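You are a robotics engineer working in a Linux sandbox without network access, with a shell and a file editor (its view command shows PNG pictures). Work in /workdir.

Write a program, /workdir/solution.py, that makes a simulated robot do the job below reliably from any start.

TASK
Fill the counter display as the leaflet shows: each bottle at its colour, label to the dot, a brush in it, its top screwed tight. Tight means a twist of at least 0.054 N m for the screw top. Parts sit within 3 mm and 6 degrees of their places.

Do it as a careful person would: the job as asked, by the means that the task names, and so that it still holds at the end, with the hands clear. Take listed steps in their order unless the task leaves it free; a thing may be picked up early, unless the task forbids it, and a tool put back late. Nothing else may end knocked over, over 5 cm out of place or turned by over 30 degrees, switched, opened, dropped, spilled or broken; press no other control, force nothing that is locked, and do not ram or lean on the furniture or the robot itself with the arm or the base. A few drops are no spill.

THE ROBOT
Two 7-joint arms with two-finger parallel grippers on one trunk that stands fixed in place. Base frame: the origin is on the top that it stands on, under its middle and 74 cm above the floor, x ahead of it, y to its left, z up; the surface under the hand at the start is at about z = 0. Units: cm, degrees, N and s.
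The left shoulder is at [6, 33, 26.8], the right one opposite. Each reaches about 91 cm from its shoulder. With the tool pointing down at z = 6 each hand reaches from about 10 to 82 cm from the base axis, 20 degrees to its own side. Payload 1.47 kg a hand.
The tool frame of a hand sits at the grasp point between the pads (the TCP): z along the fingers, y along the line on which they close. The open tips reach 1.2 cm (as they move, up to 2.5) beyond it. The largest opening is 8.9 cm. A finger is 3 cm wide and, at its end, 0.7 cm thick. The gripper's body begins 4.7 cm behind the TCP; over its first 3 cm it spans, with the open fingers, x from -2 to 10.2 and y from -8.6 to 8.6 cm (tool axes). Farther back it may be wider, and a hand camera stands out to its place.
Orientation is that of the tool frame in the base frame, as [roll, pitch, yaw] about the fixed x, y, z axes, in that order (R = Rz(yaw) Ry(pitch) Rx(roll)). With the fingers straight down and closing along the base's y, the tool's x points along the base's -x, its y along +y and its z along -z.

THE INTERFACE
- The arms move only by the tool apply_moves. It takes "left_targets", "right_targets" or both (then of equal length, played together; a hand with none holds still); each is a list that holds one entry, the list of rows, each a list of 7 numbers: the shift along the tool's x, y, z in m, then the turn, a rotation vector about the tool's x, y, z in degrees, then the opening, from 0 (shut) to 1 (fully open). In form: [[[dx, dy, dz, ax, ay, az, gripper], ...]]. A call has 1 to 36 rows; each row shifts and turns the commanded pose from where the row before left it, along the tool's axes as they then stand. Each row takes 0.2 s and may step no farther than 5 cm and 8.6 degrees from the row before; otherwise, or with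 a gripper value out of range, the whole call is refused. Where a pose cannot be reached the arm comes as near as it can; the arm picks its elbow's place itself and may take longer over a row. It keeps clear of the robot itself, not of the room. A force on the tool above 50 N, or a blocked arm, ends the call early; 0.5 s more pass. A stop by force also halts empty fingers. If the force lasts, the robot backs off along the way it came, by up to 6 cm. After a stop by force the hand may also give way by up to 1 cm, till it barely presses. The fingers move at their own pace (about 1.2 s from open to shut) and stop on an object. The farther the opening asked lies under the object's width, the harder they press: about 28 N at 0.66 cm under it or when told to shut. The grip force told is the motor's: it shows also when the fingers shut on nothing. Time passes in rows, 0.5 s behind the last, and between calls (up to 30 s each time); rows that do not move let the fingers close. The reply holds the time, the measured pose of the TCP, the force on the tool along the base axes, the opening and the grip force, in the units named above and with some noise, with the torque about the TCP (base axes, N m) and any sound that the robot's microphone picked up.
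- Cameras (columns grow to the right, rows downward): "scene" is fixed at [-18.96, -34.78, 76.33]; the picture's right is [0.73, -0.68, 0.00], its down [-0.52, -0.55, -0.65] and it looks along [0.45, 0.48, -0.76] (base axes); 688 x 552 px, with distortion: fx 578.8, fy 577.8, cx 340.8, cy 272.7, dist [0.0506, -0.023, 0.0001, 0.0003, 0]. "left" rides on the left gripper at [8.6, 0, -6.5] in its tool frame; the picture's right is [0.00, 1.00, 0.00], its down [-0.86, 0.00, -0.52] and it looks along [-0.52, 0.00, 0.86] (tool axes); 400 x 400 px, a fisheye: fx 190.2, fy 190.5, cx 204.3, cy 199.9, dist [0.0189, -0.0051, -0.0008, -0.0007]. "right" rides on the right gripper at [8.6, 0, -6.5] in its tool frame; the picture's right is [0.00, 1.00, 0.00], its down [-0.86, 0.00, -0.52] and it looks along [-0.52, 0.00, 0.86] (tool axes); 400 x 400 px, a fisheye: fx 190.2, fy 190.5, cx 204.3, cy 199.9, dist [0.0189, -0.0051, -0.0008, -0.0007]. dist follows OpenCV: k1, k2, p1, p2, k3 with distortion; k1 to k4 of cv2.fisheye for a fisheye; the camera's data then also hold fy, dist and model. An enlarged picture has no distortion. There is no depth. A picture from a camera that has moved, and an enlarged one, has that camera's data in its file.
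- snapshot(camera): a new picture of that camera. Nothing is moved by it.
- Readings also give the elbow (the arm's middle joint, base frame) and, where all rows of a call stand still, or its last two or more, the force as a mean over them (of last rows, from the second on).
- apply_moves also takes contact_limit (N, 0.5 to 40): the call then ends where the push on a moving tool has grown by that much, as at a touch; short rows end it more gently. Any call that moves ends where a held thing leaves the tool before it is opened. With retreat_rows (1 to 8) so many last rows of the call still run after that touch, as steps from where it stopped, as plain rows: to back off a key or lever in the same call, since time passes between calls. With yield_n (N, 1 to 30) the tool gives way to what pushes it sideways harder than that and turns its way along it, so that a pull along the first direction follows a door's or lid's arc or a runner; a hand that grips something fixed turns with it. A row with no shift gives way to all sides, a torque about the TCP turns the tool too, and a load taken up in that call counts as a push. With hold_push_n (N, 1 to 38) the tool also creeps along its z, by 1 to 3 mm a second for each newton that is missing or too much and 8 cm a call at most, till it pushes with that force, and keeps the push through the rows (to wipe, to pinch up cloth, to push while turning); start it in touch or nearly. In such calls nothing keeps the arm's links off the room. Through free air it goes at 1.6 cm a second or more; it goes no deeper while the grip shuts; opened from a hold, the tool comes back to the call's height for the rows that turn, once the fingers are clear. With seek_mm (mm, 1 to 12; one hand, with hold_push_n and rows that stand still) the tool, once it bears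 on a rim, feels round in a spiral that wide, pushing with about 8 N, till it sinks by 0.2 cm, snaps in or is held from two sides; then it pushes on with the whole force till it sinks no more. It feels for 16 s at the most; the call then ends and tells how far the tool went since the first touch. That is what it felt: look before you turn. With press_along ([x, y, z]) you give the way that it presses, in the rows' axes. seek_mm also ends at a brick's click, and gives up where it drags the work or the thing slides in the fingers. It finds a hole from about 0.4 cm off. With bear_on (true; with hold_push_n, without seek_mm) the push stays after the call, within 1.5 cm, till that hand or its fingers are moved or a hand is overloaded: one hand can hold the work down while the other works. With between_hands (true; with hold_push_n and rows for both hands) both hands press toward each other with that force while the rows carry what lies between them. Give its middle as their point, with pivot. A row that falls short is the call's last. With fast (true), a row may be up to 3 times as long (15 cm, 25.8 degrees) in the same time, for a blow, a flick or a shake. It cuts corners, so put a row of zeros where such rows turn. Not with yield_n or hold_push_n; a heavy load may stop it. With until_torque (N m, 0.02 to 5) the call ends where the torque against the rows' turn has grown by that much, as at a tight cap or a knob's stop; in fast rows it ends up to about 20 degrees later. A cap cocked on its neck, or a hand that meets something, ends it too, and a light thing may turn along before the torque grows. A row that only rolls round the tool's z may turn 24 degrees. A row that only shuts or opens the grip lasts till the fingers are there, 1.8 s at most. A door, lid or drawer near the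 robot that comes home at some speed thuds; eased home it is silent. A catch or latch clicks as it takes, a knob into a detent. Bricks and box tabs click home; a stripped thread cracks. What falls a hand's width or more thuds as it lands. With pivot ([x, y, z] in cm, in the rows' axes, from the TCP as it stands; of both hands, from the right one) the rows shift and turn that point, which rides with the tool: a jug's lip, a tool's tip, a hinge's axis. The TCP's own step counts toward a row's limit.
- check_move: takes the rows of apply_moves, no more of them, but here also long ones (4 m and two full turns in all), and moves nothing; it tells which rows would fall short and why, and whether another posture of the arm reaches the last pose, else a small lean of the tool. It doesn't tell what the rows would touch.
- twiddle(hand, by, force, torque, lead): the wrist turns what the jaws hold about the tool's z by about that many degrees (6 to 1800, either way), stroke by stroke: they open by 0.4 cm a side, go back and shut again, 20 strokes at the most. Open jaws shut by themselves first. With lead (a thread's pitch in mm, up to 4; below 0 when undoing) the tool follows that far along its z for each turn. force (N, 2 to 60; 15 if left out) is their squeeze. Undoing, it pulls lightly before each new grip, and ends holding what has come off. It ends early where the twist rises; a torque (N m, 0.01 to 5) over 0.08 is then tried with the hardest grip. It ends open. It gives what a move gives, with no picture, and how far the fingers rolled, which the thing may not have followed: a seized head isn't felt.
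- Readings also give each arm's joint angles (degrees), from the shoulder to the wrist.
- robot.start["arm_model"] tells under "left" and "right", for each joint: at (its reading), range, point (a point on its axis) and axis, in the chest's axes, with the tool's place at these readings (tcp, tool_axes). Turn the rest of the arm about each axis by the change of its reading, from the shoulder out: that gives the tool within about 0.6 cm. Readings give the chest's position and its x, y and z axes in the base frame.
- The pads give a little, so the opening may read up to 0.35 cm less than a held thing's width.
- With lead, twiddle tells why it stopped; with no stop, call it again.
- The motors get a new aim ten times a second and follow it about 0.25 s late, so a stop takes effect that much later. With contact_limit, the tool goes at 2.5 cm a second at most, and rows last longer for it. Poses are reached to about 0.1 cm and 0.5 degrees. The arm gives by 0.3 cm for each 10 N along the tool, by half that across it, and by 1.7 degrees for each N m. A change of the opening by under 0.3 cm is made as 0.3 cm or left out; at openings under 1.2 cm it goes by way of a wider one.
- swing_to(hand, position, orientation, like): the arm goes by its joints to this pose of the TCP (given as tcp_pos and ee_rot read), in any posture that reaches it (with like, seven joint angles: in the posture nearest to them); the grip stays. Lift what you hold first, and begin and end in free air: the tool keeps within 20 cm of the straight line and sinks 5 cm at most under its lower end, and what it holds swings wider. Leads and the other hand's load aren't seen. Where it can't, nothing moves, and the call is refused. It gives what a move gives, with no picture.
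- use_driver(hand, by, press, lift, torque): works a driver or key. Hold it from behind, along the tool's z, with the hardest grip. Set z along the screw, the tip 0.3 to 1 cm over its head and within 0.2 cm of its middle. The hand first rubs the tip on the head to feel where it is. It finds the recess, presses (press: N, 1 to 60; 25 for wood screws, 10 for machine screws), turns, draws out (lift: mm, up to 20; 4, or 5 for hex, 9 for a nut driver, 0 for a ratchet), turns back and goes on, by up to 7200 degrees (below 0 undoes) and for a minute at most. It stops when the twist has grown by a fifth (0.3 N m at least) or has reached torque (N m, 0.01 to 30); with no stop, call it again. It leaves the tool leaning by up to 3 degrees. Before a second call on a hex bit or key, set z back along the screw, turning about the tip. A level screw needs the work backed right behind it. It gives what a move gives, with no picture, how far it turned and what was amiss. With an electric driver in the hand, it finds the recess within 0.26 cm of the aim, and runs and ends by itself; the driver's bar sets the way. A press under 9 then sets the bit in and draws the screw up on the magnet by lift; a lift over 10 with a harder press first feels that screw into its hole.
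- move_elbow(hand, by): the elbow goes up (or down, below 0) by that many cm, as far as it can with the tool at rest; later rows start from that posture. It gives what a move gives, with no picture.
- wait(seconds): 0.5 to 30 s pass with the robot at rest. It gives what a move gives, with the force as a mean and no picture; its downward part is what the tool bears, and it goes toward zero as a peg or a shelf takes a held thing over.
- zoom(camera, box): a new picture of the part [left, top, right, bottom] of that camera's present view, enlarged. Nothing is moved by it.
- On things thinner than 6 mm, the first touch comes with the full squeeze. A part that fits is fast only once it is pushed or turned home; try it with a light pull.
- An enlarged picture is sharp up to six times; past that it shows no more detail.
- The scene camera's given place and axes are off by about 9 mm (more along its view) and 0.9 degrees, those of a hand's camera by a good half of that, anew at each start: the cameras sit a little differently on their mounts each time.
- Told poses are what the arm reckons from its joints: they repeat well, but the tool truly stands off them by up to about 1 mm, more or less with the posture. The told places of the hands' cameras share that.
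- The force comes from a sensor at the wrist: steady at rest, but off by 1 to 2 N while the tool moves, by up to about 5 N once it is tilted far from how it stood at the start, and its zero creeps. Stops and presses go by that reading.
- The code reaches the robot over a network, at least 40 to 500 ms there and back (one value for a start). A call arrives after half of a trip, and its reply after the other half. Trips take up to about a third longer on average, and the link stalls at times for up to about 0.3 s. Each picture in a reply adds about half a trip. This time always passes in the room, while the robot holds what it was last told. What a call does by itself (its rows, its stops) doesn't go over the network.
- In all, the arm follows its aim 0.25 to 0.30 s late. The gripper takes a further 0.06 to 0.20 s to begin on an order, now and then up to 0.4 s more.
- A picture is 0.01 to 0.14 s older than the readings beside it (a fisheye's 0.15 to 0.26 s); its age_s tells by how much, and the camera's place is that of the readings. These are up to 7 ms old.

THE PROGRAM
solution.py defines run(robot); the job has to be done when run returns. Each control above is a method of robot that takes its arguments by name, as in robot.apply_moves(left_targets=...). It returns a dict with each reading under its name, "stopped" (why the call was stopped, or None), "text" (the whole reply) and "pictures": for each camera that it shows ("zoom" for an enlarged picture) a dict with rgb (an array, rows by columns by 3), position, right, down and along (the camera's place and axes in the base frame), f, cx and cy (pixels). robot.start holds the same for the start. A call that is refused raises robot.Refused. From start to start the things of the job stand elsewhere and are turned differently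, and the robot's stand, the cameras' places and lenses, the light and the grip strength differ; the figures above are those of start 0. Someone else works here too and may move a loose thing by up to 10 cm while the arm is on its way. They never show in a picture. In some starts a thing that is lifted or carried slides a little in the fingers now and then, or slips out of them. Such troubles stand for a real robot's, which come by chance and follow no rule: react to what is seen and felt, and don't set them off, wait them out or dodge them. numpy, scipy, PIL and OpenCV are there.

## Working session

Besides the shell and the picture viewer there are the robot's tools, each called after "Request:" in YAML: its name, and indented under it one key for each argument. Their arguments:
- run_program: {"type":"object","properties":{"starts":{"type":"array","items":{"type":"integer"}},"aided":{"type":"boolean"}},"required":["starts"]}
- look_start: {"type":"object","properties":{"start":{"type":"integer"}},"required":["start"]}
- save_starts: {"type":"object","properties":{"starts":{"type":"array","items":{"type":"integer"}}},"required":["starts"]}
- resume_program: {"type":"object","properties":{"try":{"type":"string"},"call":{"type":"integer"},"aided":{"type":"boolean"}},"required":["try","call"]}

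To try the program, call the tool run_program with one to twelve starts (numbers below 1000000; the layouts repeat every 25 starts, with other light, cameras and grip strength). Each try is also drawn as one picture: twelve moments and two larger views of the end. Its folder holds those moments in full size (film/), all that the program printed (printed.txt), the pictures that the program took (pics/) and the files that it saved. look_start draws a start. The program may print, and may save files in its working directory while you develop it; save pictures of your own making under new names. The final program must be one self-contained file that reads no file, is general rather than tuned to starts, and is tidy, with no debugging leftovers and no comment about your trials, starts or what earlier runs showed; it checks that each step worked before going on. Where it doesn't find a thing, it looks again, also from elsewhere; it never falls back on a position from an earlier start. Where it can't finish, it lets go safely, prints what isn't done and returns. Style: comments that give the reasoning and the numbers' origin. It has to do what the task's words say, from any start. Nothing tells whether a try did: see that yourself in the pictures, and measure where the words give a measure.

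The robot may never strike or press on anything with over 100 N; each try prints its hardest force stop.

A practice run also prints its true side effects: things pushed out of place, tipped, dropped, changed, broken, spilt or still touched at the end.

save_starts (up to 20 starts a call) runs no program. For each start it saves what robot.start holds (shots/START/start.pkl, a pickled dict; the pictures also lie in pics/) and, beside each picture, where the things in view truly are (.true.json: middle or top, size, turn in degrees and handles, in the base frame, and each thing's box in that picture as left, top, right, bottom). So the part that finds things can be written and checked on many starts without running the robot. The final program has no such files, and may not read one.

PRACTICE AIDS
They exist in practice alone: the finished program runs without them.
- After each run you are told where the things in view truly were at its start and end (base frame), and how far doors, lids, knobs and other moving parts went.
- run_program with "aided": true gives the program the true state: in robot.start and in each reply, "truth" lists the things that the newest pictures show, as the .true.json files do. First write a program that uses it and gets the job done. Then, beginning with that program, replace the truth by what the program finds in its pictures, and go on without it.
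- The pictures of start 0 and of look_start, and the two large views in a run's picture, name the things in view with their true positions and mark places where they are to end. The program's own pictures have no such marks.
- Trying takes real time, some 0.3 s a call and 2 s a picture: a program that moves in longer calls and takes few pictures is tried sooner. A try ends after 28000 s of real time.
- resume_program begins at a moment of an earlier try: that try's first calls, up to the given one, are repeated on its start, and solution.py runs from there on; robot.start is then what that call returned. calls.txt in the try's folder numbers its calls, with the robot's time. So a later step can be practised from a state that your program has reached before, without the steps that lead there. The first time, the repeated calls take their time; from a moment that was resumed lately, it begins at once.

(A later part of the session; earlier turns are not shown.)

View /workdir/view/a.png

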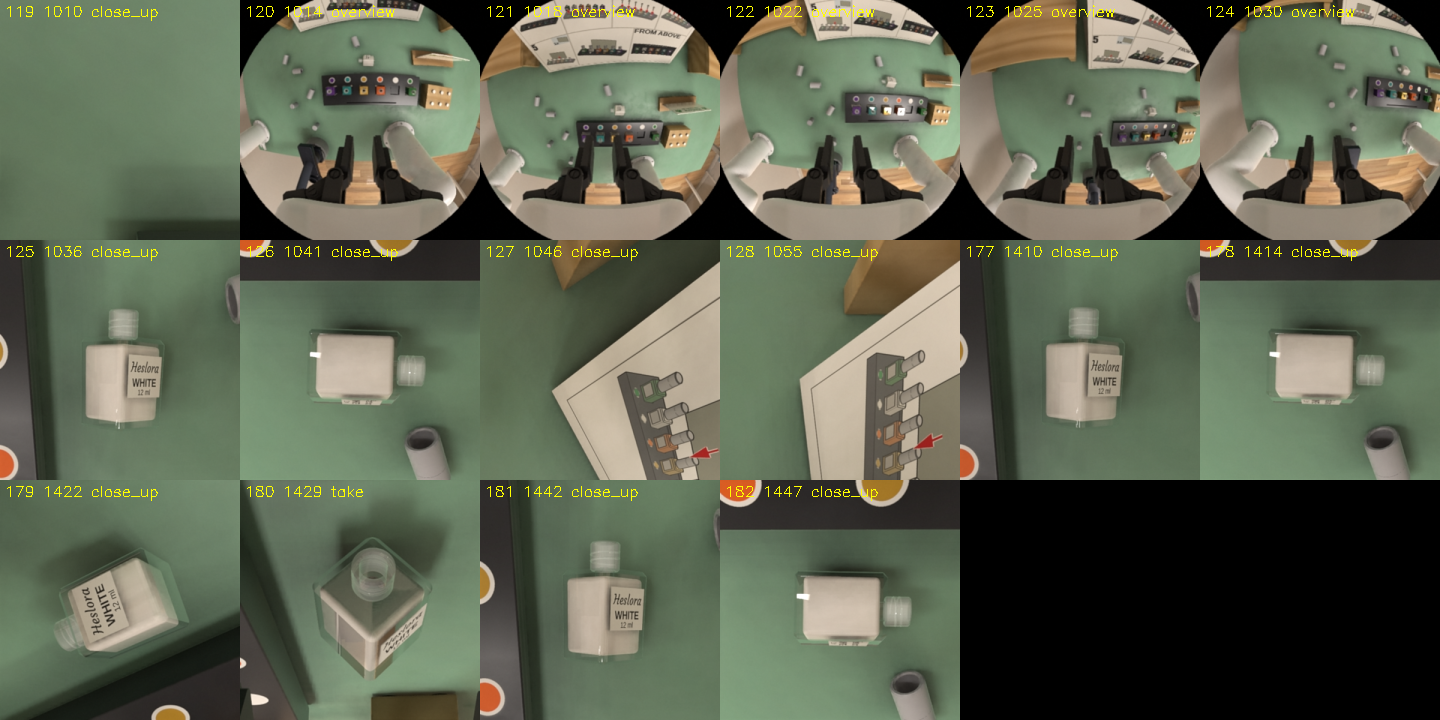

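```bash
cd /workdir && wc -l src/*.py dev/*.py && cat src/00_head.py src/10_geometry.py src/15_things.py
```

```text
    34 src/00_head.py
   146 src/10_geometry.py
    67 src/15_things.py
   113 src/20_picture.py
   112 src/25_fitting.py
   148 src/30_arm.py
   142 src/40_hand.py
   407 src/50_room.py
    74 src/60_display.py
    61 src/65_map.py
   149 src/66_close.py
   230 src/70_eyes.py
   194 src/80_plan.py
   255 src/85_work.py
   247 src/90_job.py
     9 dev/build.py
    47 dev/c1.py
    28 dev/e1.py
    23 dev/e10.py
    22 dev/e11.py
    15 dev/e12.py
    33 dev/e13.py
    26 dev/e14.py
    22 dev/e2.py
    24 dev/e3.py
    22 dev/e4.py
    20 dev/e5.py
    19 dev/e6.py
    28 dev/e7.py
    31 dev/e8.py
    15 dev/e9.py
     5 dev/ed.py
    38 dev/env.py
    13 dev/kin0.py
    17 dev/mont.py
   120 dev/p1.py
     3 dev/p2.py
    45 dev/p3.py
    60 dev/p4.py
    32 dev/pic.py
     5 dev/pics.py
    21 dev/s1.py
    52 dev/t1.py
    22 dev/t10.py
    16 dev/t11.py
     6 dev/t12.py
    26 dev/t13.py
    14 dev/t14.py
    26 dev/t15.py
     9 dev/t16.py
    16 dev/t17.py
    21 dev/t18.py
    28 dev/t19.py
    17 dev/t2.py
    11 dev/t20.py
    15 dev/t21.py
    13 dev/t3.py
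    25 dev/t4.py
    28 dev/t5.py
     9 dev/t6.py
     7 dev/t7.py
     7 dev/t8.py
    26 dev/t9.py
    14 dev/u1.py
    21 dev/u2.py
    36 dev/u3.py
    25 dev/u4.py
    15 dev/u5.py
    14 dev/u6.py
     4 dev/u7.py
    54 dev/wrap.py
    67 dev/xlib.py
  3766 total
"""Fill the counter display: six bottles, their brushes, their tops, then the header card.

Units are cm, degrees, N and N m, in the base frame unless a name says otherwise.
"""

import contextlib
import copy
import heapq
import itertools
from functools import cached_property

import cv2
import numpy as np
from scipy import ndimage
from scipy.optimize import least_squares, linear_sum_assignment
from scipy.spatial.transform import Rotation


class Trouble(Exception):
    """A step didn't go as planned; the job looks again and makes a new plan."""


class Refusal(Trouble):
    """The robot refused a call, and nothing has moved."""


class Missing(Trouble):
    """A thing isn't where it was; it is likely to be near a place."""

    def __init__(self, thing, near):
        super().__init__(f"a {thing.kind} isn't where it was")
        self.thing, self.near = thing, near


# ======================================================================================
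# Geometry
# ======================================================================================

UP = np.array([0.0, 0.0, 1.0])


def vec(*numbers):
    return np.array(numbers, float)


def norm(v):
    return np.linalg.norm(v, axis=-1)


def unit(v):
    return v / np.maximum(norm(v), 1e-9)[..., None]


def wrap(degrees):
    return (degrees + 180.0) % 360.0 - 180.0


def heading(v):
    return float(np.degrees(np.arctan2(v[1], v[0])))


def level(yaw):
    """The level unit vector with this heading."""
    return vec(np.cos(np.radians(yaw)), np.sin(np.radians(yaw)), 0.0)


def rot(axis, degrees):
    """The turn about the x, y or z axis; an array of angles gives an array of matrices."""
    a = np.radians(degrees)
    k = "xyz".index(axis)
    i, j = (k + 1) % 3, (k + 2) % 3
    R = np.zeros(np.shape(a) + (3, 3))
    R[..., k, k] = 1.0
    R[..., i, i] = R[..., j, j] = np.cos(a)
    R[..., j, i] = np.sin(a)
    R[..., i, j] = -np.sin(a)
    return R


def turn(rotvec):
    return Rotation.from_rotvec(rotvec, degrees=True).as_matrix()


def rotvec(R):
    return Rotation.from_matrix(R).as_rotvec(degrees=True)


def tool_down(yaw, tilt=0.0, roll=0.0):
    """Fingers down, the camera's side toward the heading yaw.

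    A positive tilt leans the tool about its closing line so that the camera rises.
    """
    return rot("z", yaw) @ np.diag([1.0, -1.0, -1.0]) @ rot("y", tilt) @ rot("x", roll)


class Pose:
    """A frame: its place p and its axes, the columns of R."""

    def __init__(self, p=(0, 0, 0), R=None):
        self.p = np.array(p, float)
        self.R = np.eye(3) if R is None else np.array(R, float)

    def __matmul__(self, other):
        return Pose(self.at(other.p), self.R @ other.R)

    def inverse(self):
        return Pose(-self.p @ self.R, self.R.T)

    def at(self, points):
        return np.asarray(points, float) @ self.R.T + self.p

    def local(self, points):
        return (np.asarray(points, float) - self.p) @ self.R

    def shifted(self, by):
        return Pose(self.p + by, self.R)

    def raised(self, by):
        return self.shifted(UP * by)

    def toward(self, other, share):
        return Pose(self.p + share * (other.p - self.p),
                    self.R @ turn(share * rotvec(self.R.T @ other.R)))

    def gap(self, other):
        """The distance and the angle to another pose."""
        return float(norm(other.p - self.p)), float(norm(rotvec(self.R.T @ other.R)))

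    @property
    def yaw(self):
        return heading(self.R[:, 0])

    @property
    def is_upright(self):
        return self.R[2, 2] > 0.9


def upright(p, yaw=0.0):
    return Pose(p, rot("z", yaw))


def along_path(poses, step=2.5, angle=12.0):
    """The poses with others filled in, so that no step is longer than given."""
    out = [poses[0]]
    for a, b in zip(poses, poses[1:]):
        distance, turned = a.gap(b)
        n = int(max(1, np.ceil(distance / step), np.ceil(turned / angle)))
        out += [a.toward(b, (i + 1) / n) for i in range(n)]
    return out


def grid(*axes):
    """All points with these x, y and z values, indexed in that order."""
    return np.stack(np.meshgrid(*axes, indexing="ij"), axis=-1).astype(float)


def box_corners(size):
    return grid(*[(-side / 2, side / 2) for side in size]).reshape(-1, 3)


class Solids:
    """Boxes as (pose, size, rounding); the rounding of their upright edges makes cylinders."""

    def __init__(self, boxes):
        self.axes = np.hstack([pose.R for pose, _, _ in boxes])
        self.offset = np.hstack([pose.p @ pose.R for pose, _, _ in boxes])
        self.half = np.array([size for _, size, _ in boxes], float) / 2
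        self.rounding = np.array([rounding for _, _, rounding in boxes], float)

    def distance(self, points):
        """From each point to the nearest box; negative inside one."""
        local = points @ self.axes - self.offset
        d = np.abs(local.reshape(points.shape[:-1] + self.half.shape)) - self.half
        dx, dy, dz = d[..., 0] + self.rounding, d[..., 1] + self.rounding, d[..., 2]
        side = (np.sqrt(np.maximum(dx, 0) ** 2 + np.maximum(dy, 0) ** 2)
                + np.minimum(np.maximum(dx, dy), 0) - self.rounding)
        return (np.sqrt(np.maximum(side, 0) ** 2 + np.maximum(dz, 0) ** 2)
                + np.minimum(np.maximum(side, dz), 0)).min(axis=-1)


# ======================================================================================
# The things of the job. Their sizes were measured in enlarged pictures.
# ======================================================================================

# Each thing's frame has its origin under its middle and z along its upright axis. A
# bottle's label and the card's print face -y. The display's origin lies under the middle
# of its row of dots, which runs along x; the pockets and the slot lie behind it, at +y.
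DISPLAY_TOP = 2.2
DOT_RADIUS = 0.9
DOTS = vec(*[(5.0 * (k - 2.5), 0.0, DISPLAY_TOP) for k in range(6)])
POCKETS = DOTS + (0.0, 3.2, -1.0)   # the middles of their floors
SLOT = vec(0.0, 7.42, 0.8)
RACK_TOP = 5.0
RACK_HOLES = vec(*[(3.5 * i, 4.0 * j, 0.8) for i in (-1, 0, 1) for j in (-0.5, 0.5)])

BOTTLE_WIDTH, BOTTLE_HEIGHT = 2.8, 4.9
TOP_WIDTH, TOP_LENGTH = 1.9, 3.4
HEAD_WIDTH, BRUSH_LENGTH = 1.2, 5.2
CARD_LENGTH, CARD_THICKNESS, CARD_HEIGHT = 16.0, 0.2, 11.0
WIDTHS = {"bottle": BOTTLE_WIDTH, "top": TOP_WIDTH, "brush": HEAD_WIDTH, "card": CARD_THICKNESS}

# Boxes as (middle, size, rounding of the upright edges).
SHAPES = {
    "display": [((0, 3.3, 1.1), (32, 10, DISPLAY_TOP), 0)],
    "rack": [((0, 0, 2.5), (11.5, 8, RACK_TOP), 0)],
    "rest": [((0, 0, 0.9), (18, 4, 1.8), 0)],
    "card": [((0, 0, 5.5), (CARD_LENGTH, CARD_THICKNESS, CARD_HEIGHT), 0)],
    "bottle": [((0, 0, 1.85), (BOTTLE_WIDTH, BOTTLE_WIDTH, 3.7), 0.3),
               ((0, 0, 4.3), (1.4, 1.4, 1.2), 0.7)],
    "brush": [((0, 0, 4.7), (HEAD_WIDTH, HEAD_WIDTH, 1.0), 0.6),
              ((0, 0, 2.1), (0.4, 0.4, 4.2), 0.2)],
    "top": [((0, 0, 1.7), (TOP_WIDTH, TOP_WIDTH, TOP_LENGTH), 0.95)],
}

# Balls (x, y, z, radius) that cover a thing while it is carried.
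LOAD_BALLS = {
    "card": [(x, 0, z, 1.0) for x in np.linspace(-7.3, 7.3, 7) for z in (0.8, 4, 7, 10.2)],
    "bottle": [(0, 0, 1.7, 2.3), (0, 0, 4.2, 0.9)],
    "brush": [(0, 0, z, 0.6) for z in (0.5, 2, 3.4, 4.7)],
    "top": [(0, 0, 1.0, 1.3), (0, 0, 2.4, 1.3)],
}


class Thing:
    def __init__(self, kind, pose, base=None):
        self.kind, self.pose = kind, pose
        self.base = base        # the rack, rest or display in which it sits
        self.home = None        # the number of its pocket, once it is in the display
        self.colour = None
        self.is_tight = False
        self.troubles = 0
        # How plainly each side shows its label or open end (see MARKS); NaN till it is seen.
        self.marks = np.full({"bottle": 4, "top": 2}.get(kind, 1), np.nan)

    @property
    def is_oriented(self):
        return self.marks[0] >= 1 or not np.isnan(self.marks[1:]).any()

    def boxes(self):
        return [(self.pose @ Pose(middle), size, rounding)
                for middle, size, rounding in SHAPES[self.kind]]

    @property
    def middle(self):
        return self.pose.at(SHAPES[self.kind][0][0])
```

```bash
cd /workdir && cat src/30_arm.py src/40_hand.py
```

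```text
# ======================================================================================
# The arms' shape and reach
# ======================================================================================

# The joints' axes and the links' lengths of arm_model with all joints at zero. The left
# arm is the mirror image of the right one.
JOINT_AXES = "zyzyzyz"
UPPER_ARM = vec(5.25, 0, 29.3)
FOREARM = vec(-7.75, 0, 34.25)
WRIST_TO_TCP = vec(-7.6, 0, 24.68)
TOOL_AT_ZERO = np.diag([-1.0, -1.0, 1.0])
FULL_OPENING = 8.88

# Balls (x, y, z, radius) that cover the links, read off side views of the arm. Links 1
# to 3 count from the shoulder, link 4 from the elbow, links 5 and 6 from the wrist.
LINK_BALLS = {
    1: [(0, -1.5, -11, 4.7), (0, -5, -5, 4.0), (0, -5, 0, 4.7), (0, 1, 0, 4.7)],
    2: [(0, 8.5, 0, 4.7), (0, 8.5, 7, 4.3), (0, 4, 12, 4.7), (0, 0, 16, 4.6)],
    3: [(1, 1.5, 22, 4.5), (5.25, 5, 29.3, 4.3), (5.25, -1, 29.3, 4.3)],
    4: [(0, -7.5, 0, 4.4), (-4.5, -6, 5.5, 4.3), (-7.75, -1, 11, 4.4)],
    5: [(0, 0, -16, 4.0), (0, -2.5, -11, 3.8), (0, -6, -5.5, 3.2), (0, -5.5, 0, 3.8)],
    6: [(0, 0, 0, 3.9), (-7.6, 0, -0.8, 3.9), (-4, 0, 2.5, 3.9), (-7.6, 0, 5, 3.9)],
}
BALL_LINK = np.array([link for link, balls in LINK_BALLS.items() for _ in balls])
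BALLS = np.array([ball for balls in LINK_BALLS.values() for ball in balls], float)

# The gripper's body, its camera and the box on its back, in the tool frame.
BODY_BALLS = np.array(
    [(0, y, -6.6, 2.5) for y in (-3, 0, 3)] + [(0, y, -10, 3.2) for y in (-2.2, 2.2)]
    + [(0, y, -14.5, 3.9) for y in (-1, 1)]
    + [(9.3, 0, -8.1, 2.3), (5.5, 0, -11.3, 1.2), (-4.5, 0, -10, 2.3)], float)
FINGER_BALLS = 28   # so many of hand_balls() belong to the fingers


def tip_reach(opening):
    """How far the tips stand beyond the TCP: they swing on links of 5.5 cm."""
    return np.sqrt(5.5 ** 2 - (opening / 2 - 0.85) ** 2) - 3.0


def hand_balls(opening):
    """Balls that cover the hand: pads (3.1 by 0.7 cm), the bars behind them, the links."""
    tip, y = tip_reach(opening), opening / 2
    finger = [(x, y + 0.35, tip - back, 0.36)
              for x in (-1.2, 0, 1.2) for back in (0.36, 1.7, 3.2)]
    finger += [(0, y + 0.7, tip - 1.6, 0.8), (0, y + 0.7, tip - 3.0, 0.8),
               (0, y + 1.2, tip - 4.6, 1.5), (0, y + 3.0, tip - 5.9, 1.0),
               (0, 5.0 + 0.62 * y, -3.6 - 0.7 * y, 1.0)]
    finger = np.array(finger, float)
    return np.vstack([finger, finger * (1, -1, 1, 1), BODY_BALLS])


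class Kinematics:
    """Forward and inverse kinematics of one arm, on arrays of postures in degrees."""

    def __init__(self, start, side):
        model = start["arm_model"][side]
        self.shoulder = vec(*start["chest position"]) + model["point"][0]
        self.range = np.array(model["range"], float)
        self.mirror = np.diag([1.0, -1.0 if side == "left" else 1.0, 1.0])

    def chain(self, q):
        """Each link's origin and axes, and the TCP, for a right arm at the origin."""
        R, origin, links = np.eye(3), np.zeros((len(q), 3)), []
        for joint, axis in enumerate(JOINT_AXES):
            if joint in (3, 4, 6):
                origin = origin + R @ {3: UPPER_ARM, 4: FOREARM, 6: WRIST_TO_TCP}[joint]
            R = R @ rot(axis, q[:, joint])
            links.append((origin, R))
        return links

    def forward(self, q):
        """The TCP's places, the tool's axes and the middles of the links' balls."""
        links = self.chain(q)
        middles = [origin[:, None] + BALLS[BALL_LINK == link, :3] @ R.swapaxes(1, 2)
                   for link, (origin, R) in enumerate(links, start=1)]
        tcp, R = links[-1]
        return (tcp @ self.mirror + self.shoulder,
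                self.mirror @ R @ TOOL_AT_ZERO @ self.mirror,
                np.concatenate(middles, axis=1) @ self.mirror + self.shoulder)

    def pose(self, q):
        p, R, _ = self.forward(q[None])
        return Pose(p[0], R[0])

    def follow(self, q, pose, rounds=3):
        """Where postures go for a pose nearby: the robot takes the least joint motion.

        Those that don't get there come back as NaN.
        """
        p = (pose.p - self.shoulder) @ self.mirror
        R7 = self.mirror @ pose.R @ self.mirror @ TOOL_AT_ZERO
        for _ in range(rounds):
            links = self.chain(q)
            tcp, R = links[-1]
            axes = np.stack([R[:, :, "xyz".index(axis)]
                             for axis, (_, R) in zip(JOINT_AXES, links)], axis=1)
            arms = tcp[:, None] - np.stack([origin for origin, _ in links], axis=1)
            J = np.concatenate([np.cross(axes, arms), 30 * axes], axis=2)   # 30 cm a radian
            error = np.hstack([p - tcp, 15 * np.cross(R, R7[None], axis=1).sum(axis=2)])
            weights = np.linalg.solve(J.swapaxes(1, 2) @ J + 0.1 * np.eye(6), error[..., None])
            q = q + np.degrees(J @ weights)[..., 0]
        return np.where(norm(error)[:, None] < 0.3, q, np.nan)

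    def inverse(self, pose):
        """Postures for a pose, always in the same order; NaN where one doesn't exist.

        The spare joint is spent on the side of the tool to which the wrist stands off.
        That fixes the wrist and so the elbow's angle; the forearm has to be square to
        the sixth axis, which leaves two swivels, each with two shoulder postures.
        """
        p = self.mirror @ (pose.p - self.shoulder)
        R7 = self.mirror @ pose.R @ self.mirror @ TOOL_AT_ZERO
        q7 = wrap(np.arange(0.0, 360.0, 6.0) - heading(-p @ R7))
        R6 = R7 @ rot("z", -q7)
        wrist = p - R6 @ WRIST_TO_TCP
        a, b = norm(UPPER_ARM), norm(FOREARM)
        with np.errstate(invalid="ignore"):
            q4 = np.degrees(np.arccos(UPPER_ARM @ FOREARM / (a * b))
                            + np.arccos((norm(wrist) ** 2 - a * a - b * b) / (2 * a * b)))
            bend = rot("y", q4)
            line0 = unit(UPPER_ARM + bend @ FOREARM)
            across0 = np.cross([0.0, 1.0, 0.0], line0)
            line, axis6 = unit(wrist), R6[:, :, 1]
            lean = np.sum(line * axis6, axis=1)
            square = axis6 - lean[:, None] * line
            share = (-lean * np.sum(bend[:, :, 2] * line0, axis=1)
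                     / (np.sum(bend[:, :, 2] * across0, axis=1) * norm(square)))[:, None]
            rest = np.sqrt(1 - share ** 2) * np.cross(unit(square), line)
        frame0 = np.stack([line0, across0, np.cross(line0, across0)], axis=1)
        postures = []
        for across in (share * unit(square) + rest, share * unit(square) - rest):
            R3 = np.stack([line, across, np.cross(line, across)], axis=2) @ frame0
            R56 = (R3 @ bend).swapaxes(1, 2) @ R6
            q5 = np.degrees(np.arctan2(-R56[:, 0, 1], R56[:, 1, 1]))
            q6 = wrap(np.degrees(np.arctan2(-R56[:, 2, 0], R56[:, 2, 2])) - 40) + 40
            for s in (1, -1):
                q1 = np.degrees(np.arctan2(s * R3[:, 1, 2], s * R3[:, 0, 2]))
                q2 = s * np.degrees(np.arccos(np.clip(R3[:, 2, 2], -1, 1)))
                q3 = np.degrees(np.arctan2(s * R3[:, 2, 1], -s * R3[:, 2, 0]))
                postures.append(np.stack([q1, q2, q3, q4, q5, q6, q7], axis=1))
        return np.concatenate(postures)

    def slack(self, q):
        """Degrees left to the nearest joint limit; negative for a posture that is NaN."""
        left = np.minimum(q - self.range[:, 0], self.range[:, 1] - q)
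        return np.nan_to_num(left, nan=-1.0).min(axis=-1)


# ======================================================================================
# Moving a hand and looking with it
# ======================================================================================

class Link:
    """The robot's controls, with its newest readings."""

    def __init__(self, robot):
        self.robot, self.readings = robot, robot.start

    def call(self, control, **arguments):
        try:
            reply = getattr(self.robot, control)(**arguments)
        except self.robot.Refused as refusal:
            raise Refusal(str(refusal)) from refusal
        if "left_tcp_pos" in reply:
            self.readings = reply
        return reply


class Hand:
    def __init__(self, link, side):
        self.link, self.side = link, side
        self.arm = Kinematics(link.readings, side)
        self.mount = Mount()
        self.lens = link.readings["pictures"][side]
        self.aim = self.pose    # the commanded pose, from which rows count
        self.asked = min(self.opening, FULL_OPENING)
        self.load = None        # the thing that it holds
        self.hold = None        # that thing's pose in the tool frame
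        self.has_missed = False     # the load didn't go in with this hold
        self.failed_postures = []

    def reading(self, name):
        return np.array(self.link.readings[f"{self.side}_{name}"], float)

    @property
    def pose(self):
        turned = Rotation.from_euler("xyz", self.reading("ee_rot"), degrees=True)
        return Pose(self.reading("tcp_pos"), turned.as_matrix())

    @property
    def posture(self):
        return self.reading("joint angles")

    @property
    def opening(self):
        return float(self.reading("gripper_width"))

    def holds(self, width):
        """The pads give a little, so the opening reads up to 0.35 cm under the width."""
        return width - min(0.45, 0.6 * width) < self.opening < width + 0.3

    def check_load(self):
        if self.load is not None and not self.holds(WIDTHS[self.load.kind]):
            thing, self.load = self.load, None
            raise Missing(thing, self.pose.p)

    def rows(self, path):
        return [[*(a.local(b.p) / 100).tolist(), *rotvec(a.R.T @ b.R).tolist(),
                 self.asked / FULL_OPENING] for a, b in zip(path, path[1:])]

    def move(self, *poses, step=4.0, angle=8.0, rest=1, **limits):
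        """Go straight through the poses and rest some rows. Tells if a limit stopped it."""
        path = along_path([self.aim, *poses], step, angle) + [poses[-1]] * rest
        for first in range(0, len(path) - 1, 36):
            part = path[first:first + 37]
            targets = {f"{self.side}_targets": [self.rows(part)]}
            stopped = self.link.call("apply_moves", **targets, **limits)["stopped"]
            self.aim = part[-1]
            if stopped:
                # After a stop the commanded pose lies on the path, as far as the tool got.
                here = self.pose
                self.aim = min(along_path(part, 0.02, 0.25),
                               key=lambda p: norm(vec(*p.gap(here)) * (1, 0.1)))
            distance, turned = self.aim.gap(self.pose)
            # The commanded pose isn't told and drifts from the sum of the rows, while the
            # measured one sticks some 0.03 cm off it: halfway between them is the best guess.
            astray = distance > 0.6 or turned > 3.0
            self.aim = self.aim.toward(self.pose, 1.0 if astray else 0.5)
            self.check_load()
            if stopped:
                return stopped
            if astray:
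                raise Trouble(f"the {self.side} hand fell short by {distance:.1f} cm")
        return None

    def reaches(self, *poses):
        """Ask the robot whether it would get through these poses: it keeps clear of itself."""
        rows = self.rows(along_path([self.aim, *poses], 2.0, 20.0))
        reply = self.link.call("check_move", **{f"{self.side}_targets": [rows]})
        return "fall short" not in reply["text"]

    def check_reach(self, *poses):
        if not self.reaches(*poses):
            self.failed_postures.append(self.posture)
            raise Refusal(f"the {self.side} arm would fall short from this posture")

    def seek(self, width):
        """From a touch on a rim, feel round in a spiral till the load sinks in."""
        targets = {f"{self.side}_targets": [self.rows([self.aim] * 3)]}
        self.link.call("apply_moves", **targets, hold_push_n=5, seek_mm=10 * width,
                       press_along=(-UP @ self.aim.R).tolist())
        self.aim = self.pose

    def grip(self, opening):
        self.asked = float(np.clip(opening, 0.0, FULL_OPENING))
        targets = {f"{self.side}_targets": [self.rows([self.aim, self.aim])]}
        self.link.call("apply_moves", **targets)

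    def swing(self, posture, pose=None):
        """Go by the joints to a posture; its pose may be given more exactly."""
        pose = pose or self.arm.pose(posture)
        angles = Rotation.from_matrix(pose.R).as_euler("xyz", degrees=True)
        reply = self.link.call("swing_to", hand=self.side, position=pose.p.tolist(),
                               orientation=angles.tolist(), like=posture.tolist())
        distance, turned = pose.gap(self.pose)
        astray = reply["stopped"] or distance > 1.0 or turned > 4.0
        self.aim = self.pose if astray else pose
        self.check_load()
        if astray:
            raise Trouble(f"the {self.side} arm's swing ended early: {reply['stopped']}")

    def snapshot(self):
        data = self.link.call("snapshot", camera=self.side)["pictures"][self.side]
        return Picture(data, self.pose, self.mount)

    def zoom(self, point, radius):
        """An enlarged picture of a ball about a point, or None if that is out of view."""
        direction = Pose(self.pose.at(self.mount.place), self.pose.R @ CAMERA_AXES).local(point)
        whole = Picture(self.lens, self.pose, self.mount)
        middle, size = whole.pixels(direction), min(whole.rgb.shape[:2])
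        if not whole.inside(middle, 20):
            return None
        # Enlarging more than six times shows no more detail.
        half = np.clip(whole.focal[0] * np.arctan(radius / norm(direction)), size / 12, size / 3)
        middle = np.clip(middle, half, size - half)
        box = [int(round(v)) for v in (*(middle - half), *(middle + half))]
        data = self.link.call("zoom", camera=self.side, box=box)["pictures"]["zoom"]
        return Picture(data, self.pose, self.mount)
```

```bash
cd /workdir && cat src/80_plan.py src/85_work.py
```

```text
# ======================================================================================
# Choosing a hand, a grasp and a place
# ======================================================================================

PAD = 1.55      # half a pad's width
HOVER = 7.0     # how far before its work a hand stops to look

# Openings to come down with and to let go with. The latter clear the neighbouring pockets.
OPEN = {"bottle": 4.6, "top": 3.4, "brush": 2.5, "card": 3.0}
LET_GO = {"bottle": 3.6, "top": 2.9, "brush": 2.2, "card": 1.5}

# Grips as (lean of the tool from the thing's axis, height of the pads' lowest corner over
# the thing's foot, how far their other corner reaches past the axis). The heights clear a
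# pocket's rim, the table and the rack; the reach clears the table under a lying thing.
GRIPS = {"bottle": [(0, 1.6, PAD)] + [(lean, 1.45, 1.2) for lean in (15, 38, 58, 90)],
         "top": [(0, 1.2, PAD), (38, 0.35, 0.78), (58, 0.35, 0.78), (90, 0.15, 0.78)],
         "brush": [(0, 4.4, PAD), (15, 4.4, 2.45), (30, 4.4, 2.15), (90, 4.4, 0.42)],
         "card": [(0, 8.2, PAD)]}
GRASP_YAWS = {"bottle": 90, "top": 15, "brush": 15, "card": 180}    # the step between them


def grasps(kind, pose):
    """Tool poses in the frame of a thing that stands or lies so, with their costs."""
    for (lean, low, past), yaw, sign in itertools.product(
            GRIPS[kind], range(0, 360, GRASP_YAWS[kind]), (1, -1)):
        R = tool_down(yaw, sign * lean)
        corner = sign * level(yaw) * (past - 2 * PAD * np.cos(np.radians(lean))) + UP * low
        grasp = Pose(corner + sign * PAD * R[:, 0] - tip_reach(WIDTHS[kind]) * R[:, 2], R)
        if pose.R[2, 2] < -0.9:
            grasp = END_FOR_END @ grasp
        if (lean or sign > 0) and is_handy(pose.R @ grasp.R):
            yield (lean / 25 if pose.is_upright else 2 * (1 + (pose @ grasp).R[2, 2])), grasp


def is_handy(R):
    """At the table the pads have to be level, and the fingers to point down by 28 degrees."""
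    return abs(R[2, 1]) < 0.05 and R[2, 2] < -0.47


def backed(pose, by=HOVER):
    return pose @ Pose((0, 0, -by))


def lift_of(kind):
    """The card's foot has to pass over the tops in the display."""
    return 10.0 if kind == "card" else HOVER


class Planner:
    """Plans for one thing in the room as it stands, or as if the thing had another pose.

    A thing goes home, to its seat in the display, if some grasp allows that. Else it is
    stood on the open table to be taken anew; if it lies so that even that can't be done,
    it is first laid down elsewhere.
    """

    def __init__(self, room, mover, thing, seat, pose=None):
        self.room, self.mover, self.thing, self.seat = room, mover, thing, seat
        self.kind, self.pose = thing.kind, pose or thing.pose
        self.display = room.all("display")[0].pose
        self.known = {}

    def goals(self):
        goals = ["home"] if self.thing.is_oriented else []
        goals += ["stand"] if self.kind in ("bottle", "top") else []
        return goals + (["lie"] if self.kind in LYING and not self.pose.is_upright else [])

    def remember(self, name, pose, find):
        key = (name, *np.round(pose.p, 1), *np.round(pose.R, 2).ravel())
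            self.known[key] = find()

    def homes(self):
        """Poses in the display; a round thing may sit at any yaw."""
        yaws = range(0, 360, 30) if self.kind in ("top", "brush") else [0]
        places = [(0.0, self.display @ upright(self.seat, yaw)) for yaw in yaws]
        if self.kind == "card":     # both of its faces bear the same print
            places.append((5.0, self.display @ upright(self.seat, 180)))
        return places

    def free_places(self, stance):
        """Poses on the open table, best within both arms' reach."""
        points = grid(np.arange(13, 43, 3), np.arange(-45, 46, 3), [3]).reshape(-1, 3)
        others = [thing for thing in self.room.things if thing is not self.thing]
        solids = Solids(FIXTURES + [box for thing in others for box in thing.boxes()])
        air = np.minimum(solids.distance(points), self.room.furniture.distance(points))
        reach = vec(*[norm((points - hand.arm.shoulder)[:, :2]) for hand in self.room.hands])
        way = norm((points - self.pose.p)[:, :2])
        cost = (np.maximum(9 - air, 0) / 3 + way / 40 + np.maximum(reach.max(axis=0) - 58, 0) / 8
                + np.maximum(24 - reach.min(axis=0), 0) / 4)
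        cost[air < 3.5] = np.inf
        if self.pose.is_upright:
            cost[way < 4] = np.inf
        places = []
        while len(places) < 180 and np.isfinite(cost.min()):
            best = points[cost.argmin()]
            places += [(cost.min(), upright(best * (1, 1, 0), yaw) @ stance)
                       for yaw in range(0, 360, 30)]
            cost[norm(points - best) < 7] = np.inf
        return places

    def places(self, goal):
        if goal == "home":
            return self.homes()
        stance = Pose()
        if goal == "lie":
            middle = self.pose.at(CORES[self.kind].mean(axis=0))
            is_on_head = self.pose.R[2, 2] < -0.9
            stance = LYING[self.kind] if is_on_head else self.pose.shifted(-middle * (1, 1, 0))
        return self.remember(("places", goal), self.pose, lambda: self.free_places(stance))

    def leads_on(self, place, goal):
        """Whether the thing can make its next move from this place."""
        if goal == "home":
            return True
        if self.kind == "top" and goal == "stand":
            place = upright(place.p)
        planner = Planner(self.room, self.mover, self.thing, self.seat, place)
        planner.known = self.known
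        onward = "stand" if goal == "lie" and self.kind != "brush" else "home"
        return self.remember("onward", place, lambda: any(planner.takes(onward, hasty=True)))

    def reach_place(self, hand, tool, goal):
        """The cost and the posture over a place where the tool is to let go."""
        balls = hand_balls(LET_GO[self.kind])
        obstacles = self.remember(hand, Pose(tool.p), lambda: self.mover.obstacles(
            hand, tool.p, [self.thing]))
        path = [tool.raised(lift_of(self.kind)), tool, backed(tool)]
        for cost, posture, _ in obstacles.postures(path, balls):
            if self.kind == "top" and goal == "home":
                down = hand.arm.follow(posture[None], tool.raised(0.6), 8)[0]
                back, forth = (obstacles.free_roll(down, balls, way) for way in (-1, 1))
                if back + forth < 45:
                    return None
                cost += (1 - min(forth, 150) / 150) + 150 / (back + forth) - 0.4
            return cost, posture
        return None

    def puts(self, hand, grasp, goal, hasty=False):
        """Each (cost, posture, place) that puts the thing down with this grasp, the best first."""
        def solve(option):
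            cost, place = option
            tool = place @ grasp
            reached = self.remember((hand, goal), tool, lambda: self.reach_place(hand, tool, goal))
            return reached and (reached[0], (cost + reached[0], reached[1], place))

        options = []
        for cost, place in self.places(goal):
            R = place.R @ grasp.R
            if goal != "home":
                is_fit = is_handy(R)
            else:
                # A top is screwed on by rolling the tool.
                is_fit = R[2, 2] < (-0.99 if self.kind == "top" else 0.1)
                # From the display's front the camera sees the dots, from behind the bottles.
                cost += 0.4 * (1 + R[:, 0] @ self.display.R[:, 1])
            if is_fit:
                options.append((cost, (cost, place)))
        return ranked(options, solve, np.inf if hasty else 0.5 + (goal != "home"))

    def takes(self, goal, hasty=False):
        """Each (hand, posture, grasp) with which the thing can be put at a goal, the best first."""
        middle = self.pose.at(SHAPES[self.kind][0][0])
        obstacles = {hand: self.mover.obstacles(hand, middle, [self.thing])
                     for hand in self.room.hands}

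        def solve(option):
            hand, grasp = option
            tool = self.pose @ grasp
            path = [backed(tool), tool, tool.raised(lift_of(self.kind))]
            for cost, posture, _ in obstacles[hand].postures(path, hand_balls(OPEN[self.kind])):
                for more, _, _ in self.puts(hand, grasp, goal, hasty):
                    return cost + more, (hand, posture, grasp)
            return None

        options = [(cost + self.mover.cost_of(hand), (hand, grasp))
                   for cost, grasp in grasps(self.kind, self.pose) for hand in self.room.hands]
        return ranked(options, solve, np.inf if hasty else 0.5)

    def best_put(self, hand, grasp, goal):
        """The best (posture, place) from which the thing can go on, or None."""
        for _, posture, place in itertools.islice(self.puts(hand, grasp, goal), 30):
            if self.leads_on(place, goal):
                return posture, place
        return None

    def best_take(self):
        for goal in self.goals():
            for hand, posture, grasp in itertools.islice(self.takes(goal), 6):
                if self.best_put(hand, grasp, goal):
                    return hand, posture, grasp
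        raise Trouble(f"no hand can take the {self.kind}")

# ======================================================================================
# Taking and putting
# ======================================================================================

# Where a thing's foot sits in the display, and how high above that it would meet the rim
# which it has to pass: a pocket's, a neck's, a brush's head or the slot's.
SEAT_HEIGHTS = {"bottle": 1.2, "brush": 1.9, "top": 5.5}
RIMS = {"bottle": 1.0, "brush": 4.2, "top": 1.6, "card": DISPLAY_TOP - SLOT[2]}
SLIDE = 1.0     # room for a load that has slid down in the fingers

THREAD_PITCH = 0.3
# The task asks for 0.054 N m, and the torque reads to 0.015. The thread runs freely for
# nearly two turns; then its twist rises to 0.1 within 25 degrees, where it bottoms out.
SNUG, TIGHT = 0.03, 0.085


def seat_of(kind, k):
    return SLOT if kind == "card" else vec(*POCKETS[k][:2], SEAT_HEIGHTS[kind])


def tries(spread, pitch, count):
    """Shifts along two axes, the likeliest first for errors of this spread."""
    steps = pitch * np.arange(-8, 9)
    shifts = grid(steps, steps).reshape(-1, 2)
    return shifts[np.argsort(norm(shifts / spread), kind="stable")[:count]]


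class Worker:
    def __init__(self, room, mover, eyes):
        self.room, self.mover, self.eyes = room, mover, eyes

    def grasp(self, hand, thing, tool):
        """From over a thing, go down and shut the fingers on it."""
        hand.move(backed(tool, HOVER - 2), rest=0)
        if hand.move(tool, contact_limit=5) and hand.pose.gap(tool)[0] > 0.3:
            hand.move(backed(tool), rest=0)
            raise Missing(thing, thing.middle)
        hand.grip(max(WIDTHS[thing.kind] - 0.8, 0))
        dbg("gripped", thing.kind, hand.side, hand.opening, tool.local(hand.pose.p))  # DBG
        if not hand.holds(WIDTHS[thing.kind]):
            hand.grip(OPEN[thing.kind])
            hand.move(backed(tool), rest=0)
            raise Missing(thing, thing.middle)
        # The pads centre the thing between them, but along them it stays where it was.
        hand.hold = (tool.inverse() @ thing.pose).shifted(-tool.local(hand.pose.p) * (1, 0, 1))
        hand.load, hand.has_missed = thing, False

    def take(self, thing, hand, posture, grasp):
        hand.grip(OPEN[thing.kind])
        self.mover.go(hand, posture, backed(thing.pose @ grasp), thing.middle)
        hand.move(backed(thing.pose @ grasp), rest=0)
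        is_card = thing.kind == "card"
        picture = hand.zoom(thing.pose.at(CORES[thing.kind].mean(axis=0)), 9 if is_card else 4)
        try:
            self.eyes.confirm(picture, thing)
            if read_marks(picture, thing):
                raise Trouble(f"the {thing.kind} is turned otherwise than it seemed")
            tool = thing.pose @ grasp
            hand.check_reach(backed(tool), tool, tool.raised(lift_of(thing.kind)))
            self.grasp(hand, thing, tool)
        except Missing:
            hand.failed_postures.append(posture)
            raise
        thing.base = thing.home = None
        hand.move(tool.raised(lift_of(thing.kind)), step=2.5, rest=0)
        hand.zoom(hand.pose.at(hand.hold.at(CORES[thing.kind].mean(axis=0))), 3.5)  # DBG

    def let_go(self, hand, pose):
        """Open, note the thing's pose and draw back."""
        thing, hand.load = hand.load, None
        thing.pose = pose
        hand.grip(LET_GO[thing.kind])
        hand.move(backed(hand.aim, 3), step=1.5, rest=0)
        hand.move(backed(hand.aim, HOVER - 3), rest=0)

    def carry(self, hand, posture, place):
        """Bring the load over a place; gives the tool's pose for that place."""
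        tool = place @ hand.hold.inverse()
        self.mover.go(hand, posture, tool.raised(lift_of(hand.load.kind)), tool.p)
        hand.move(tool.raised(lift_of(hand.load.kind)), rest=0)
        hand.check_reach(tool, backed(tool))
        hand.zoom(hand.pose.at(hand.hold.at(CORES[hand.load.kind].mean(axis=0))), 3.5)  # DBG
        return tool

    @staticmethod
    def touch_down(hand, tool, limit, step):
        """Go down to just under a pose; gives how far over it the hand met something."""
        hand.move(tool.raised(-0.3), step=step, contact_limit=limit)
        return hand.pose.p[2] - tool.p[2]

    def set_down(self, hand, posture, place):
        tool = self.carry(hand, posture, place)
        hand.move(tool.raised(SLIDE + 0.5), rest=0)
        height = self.touch_down(hand, tool.raised(-0.3), 2.5, 0.15)
        dbg("set down", hand.load.kind, height - 0.3, hand.reading("wrist_force"))  # DBG
        self.let_go(hand, place)

    def insert(self, hand, posture, place, k):
        """Put the load into the display, which is measured again from right over the place."""
        thing, display = hand.load, self.room.all("display")[0]
        seat = display.pose.inverse() @ place
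        self.carry(hand, posture, place)
        self.eyes.measure_display(hand, seat.p)
        place = display.pose @ seat
        over = hand.aim
        try:
            if thing.kind == "card":
                self.slot_in(hand, place)
            else:
                self.feel_in(hand, place @ hand.hold.inverse())
        except Trouble:
            hand.has_missed = True
            hand.move(hand.aim.raised(over.p[2] - hand.aim.p[2]), rest=0)
            raise
        thing.base, thing.home = display, k
        try:
            if thing.kind == "top":
                self.screw(hand)
        finally:
            self.let_go(hand, place.raised(-0.3 * (thing.kind == "top")))

    def tighten(self, top, hand, posture, place, grasp):
        """Take hold again of a top that sits on its bottle, and screw it on."""
        display = self.room.all("display")[0]
        seat = display.pose.inverse() @ place
        hand.grip(LET_GO["top"])
        self.mover.go(hand, posture, backed(place @ grasp), place.p)
        self.eyes.measure_display(hand, seat.p)
        top.pose = display.pose @ seat
        hand.check_reach(backed(top.pose @ grasp), top.pose @ grasp)
        self.grasp(hand, top, top.pose @ grasp)
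        try:
            self.screw(hand)
        finally:
            self.let_go(hand, top.pose)

    def feel_in(self, hand, tool):
        """Lower the load past its rim; where it lands on that, try a little beside it."""
        kind = hand.load.kind
        # The pads fix the thing's place across them; along them it is known less well.
        along_pads = np.cross(tool.R[:, 1], UP)
        pitch = {"bottle": 0.09, "brush": 0.25, "top": 0.12}[kind]
        for along, across in tries((1.0, 0.55), pitch, 19):
            aim = tool.shifted(along * along_pads + across * tool.R[:, 1])
            hand.move(aim.raised(RIMS[kind] + SLIDE), rest=0)
            height = self.touch_down(hand, aim, 4, 0.4)
            if 0.3 < height < RIMS[kind] - 0.3 and kind == "bottle":
                height = self.touch_down(hand, aim, 6, 0.3)     # it rubs on a wall
            dbg("feel", kind, along, across, height, aim.local(hand.pose.p), hand.reading("wrist_force"))  # DBG
            if height < {"bottle": 0.7, "brush": 1.2, "top": 0.45}[kind]:
                return
        raise Trouble(f"the {kind} doesn't go in")

    def slot_in(self, hand, place):
        """The slot is only 0.1 cm wider and longer than the card, so one corner goes in first.

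        With that corner drawn against the slot's end, the other one just clears the rim.
        """
        rim, half = place.raised(RIMS["card"]), vec(CARD_LENGTH / 2, 0, 0)

        def tool(end, lean, inset, across, depth, yaw=0.0):
            """One corner leads by a lean, so far from its end of the slot and under the rim."""
            corner = Pose(end * half + (-end * inset, across, -depth),
                          rot("z", yaw) @ rot("y", end * lean))
            return rim @ corner @ Pose(-end * half) @ hand.hold.inverse()

        def corner(end):
            return rim.local((hand.pose @ hand.hold).at(end * half))

        # Touching the display beside the slot tells how the card now sits in the fingers.
        end = np.sign(hand.hold.R[0, 0])
        hand.move(tool(-end, 6, 0, 0.7, -8), rest=0)
        heights = {}
        for each in (-end, end):
            hand.move(tool(each, 6, 0, 0.7, -SLIDE - 0.8), rest=0)
            self.touch_down(hand, tool(each, 6, 0, 0.7, 1.0), 1.5, 0.1)
            heights[each] = corner(each)[2]
            hand.move(hand.aim.raised(1.0), rest=0)
        droop = np.degrees((heights[1] - heights[-1]) / CARD_LENGTH)
        dbg("card heights", heights, droop)  # DBG
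        hand.hold = hand.hold @ Pose((0, 0, -(heights[1] + heights[-1]) / 2), rot("y", droop))

        for _, across in tries((0.01, 1.0), 0.08, 11):
            hand.move(tool(end, 6, 1.5, across, -0.45), rest=0)
            hand.move(tool(end, 6, 1.5, across, 0.5), step=0.08, contact_limit=1.5)
            dbg("corner", across, corner(end))  # DBG
            if corner(end)[2] < -0.3:
                break
        else:
            raise Trouble("the card's corner doesn't find the slot")
        if not hand.move(tool(end, 6, -1.2, across, 0.5), step=0.08, contact_limit=2):
            raise Trouble("the card's corner doesn't find the slot's end")
        wall = CARD_LENGTH / 2 - end * corner(end)[0]
        dbg("wall", wall, corner(end), hand.reading("wrist_force"))  # DBG
        for press, yaw in ((0.12, 0), (0.2, 0), (0.15, 0.4), (0.15, -0.4), (0.3, 0)):
            hand.move(tool(end, 3.5, wall - press, across, 0.5, yaw), angle=1.0)
            dbg("  pressed", hand.reading("wrist_force"), hand.reading("ft_torque"))  # DBG
            hand.move(tool(end, 0, wall - press, across, 0.5, yaw), angle=0.25, contact_limit=3.5)
            dbg("level", press, yaw, corner(end), corner(-end), hand.reading("wrist_force"), hand.reading("ft_torque"))  # DBG
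            if corner(-end)[2] < -0.3:
                hand.move(tool(end, 0, wall, across, 0.6, yaw))
                height = self.touch_down(hand, tool(end, 0, wall, across, RIMS["card"], yaw), 5, 0.12)
                dbg("card down", height, hand.reading("wrist_force"), hand.reading("ft_torque"))  # DBG
                if height < 0.2:
                    return
        raise Trouble("the card doesn't go down into the slot")

    def screw(self, hand):
        """Turn the top, stroke by stroke and down its thread, until it is tight."""
        obstacles = self.mover.obstacles(hand, skip=[hand.load])
        balls = hand_balls(LET_GO["top"])

        def twist():
            return -float(hand.reading("ft_torque") @ hand.pose.R[:, 2])

        def stroke(by, pitch=0.0):
            return [hand.aim @ upright((0, 0, pitch * angle / 360), angle)
                    for angle in np.linspace(0, by, 4)[1:]]

        def room_to_roll(way):
            room = obstacles.free_roll(hand.posture, balls, way)
            while room > 0 and not hand.reaches(*stroke(way * room)):
                room -= 15 * (1 + room // 90)
            return max(room, 0)

        hand.move(hand.aim, rest=2)
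        slack, room, turned = twist(), room_to_roll(1), 0.0
        while turned < 1200:
            load = twist() - slack
            dbg("screw", turned, room, round(load, 3), hand.reading("wrist_force"), hand.pose.p[2])  # DBG
            if load > TIGHT:
                hand.load.is_tight = True
                return
            if room < 10:
                top, hand.load = hand.load, None
                try:
                    hand.grip(LET_GO["top"])
                    room = room_to_roll(-1)
                    if room < 30:
                        raise Trouble("there is no room to turn the top")
                    hand.move(*stroke(-room), angle=23.5, rest=2)
                    slack = twist()
                    hand.grip(TOP_WIDTH - 0.8)
                finally:
                    hand.load = top
                continue
            # The arm runs on for a quarter of a second after a stop, so it turns slowly,
            # and by small steps at rest once the twist rises.
            start, by = hand.pose, 5.0 if load > SNUG else min(room, 165)
            hand.move(*stroke(by, THREAD_PITCH), angle=5.0, rest=2, until_torque=0.05)
            rolled = max((start.inverse() @ hand.pose).yaw, 2.0)
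            turned, room = turned + rolled, room - rolled
        raise Trouble("the top doesn't get tight")
```

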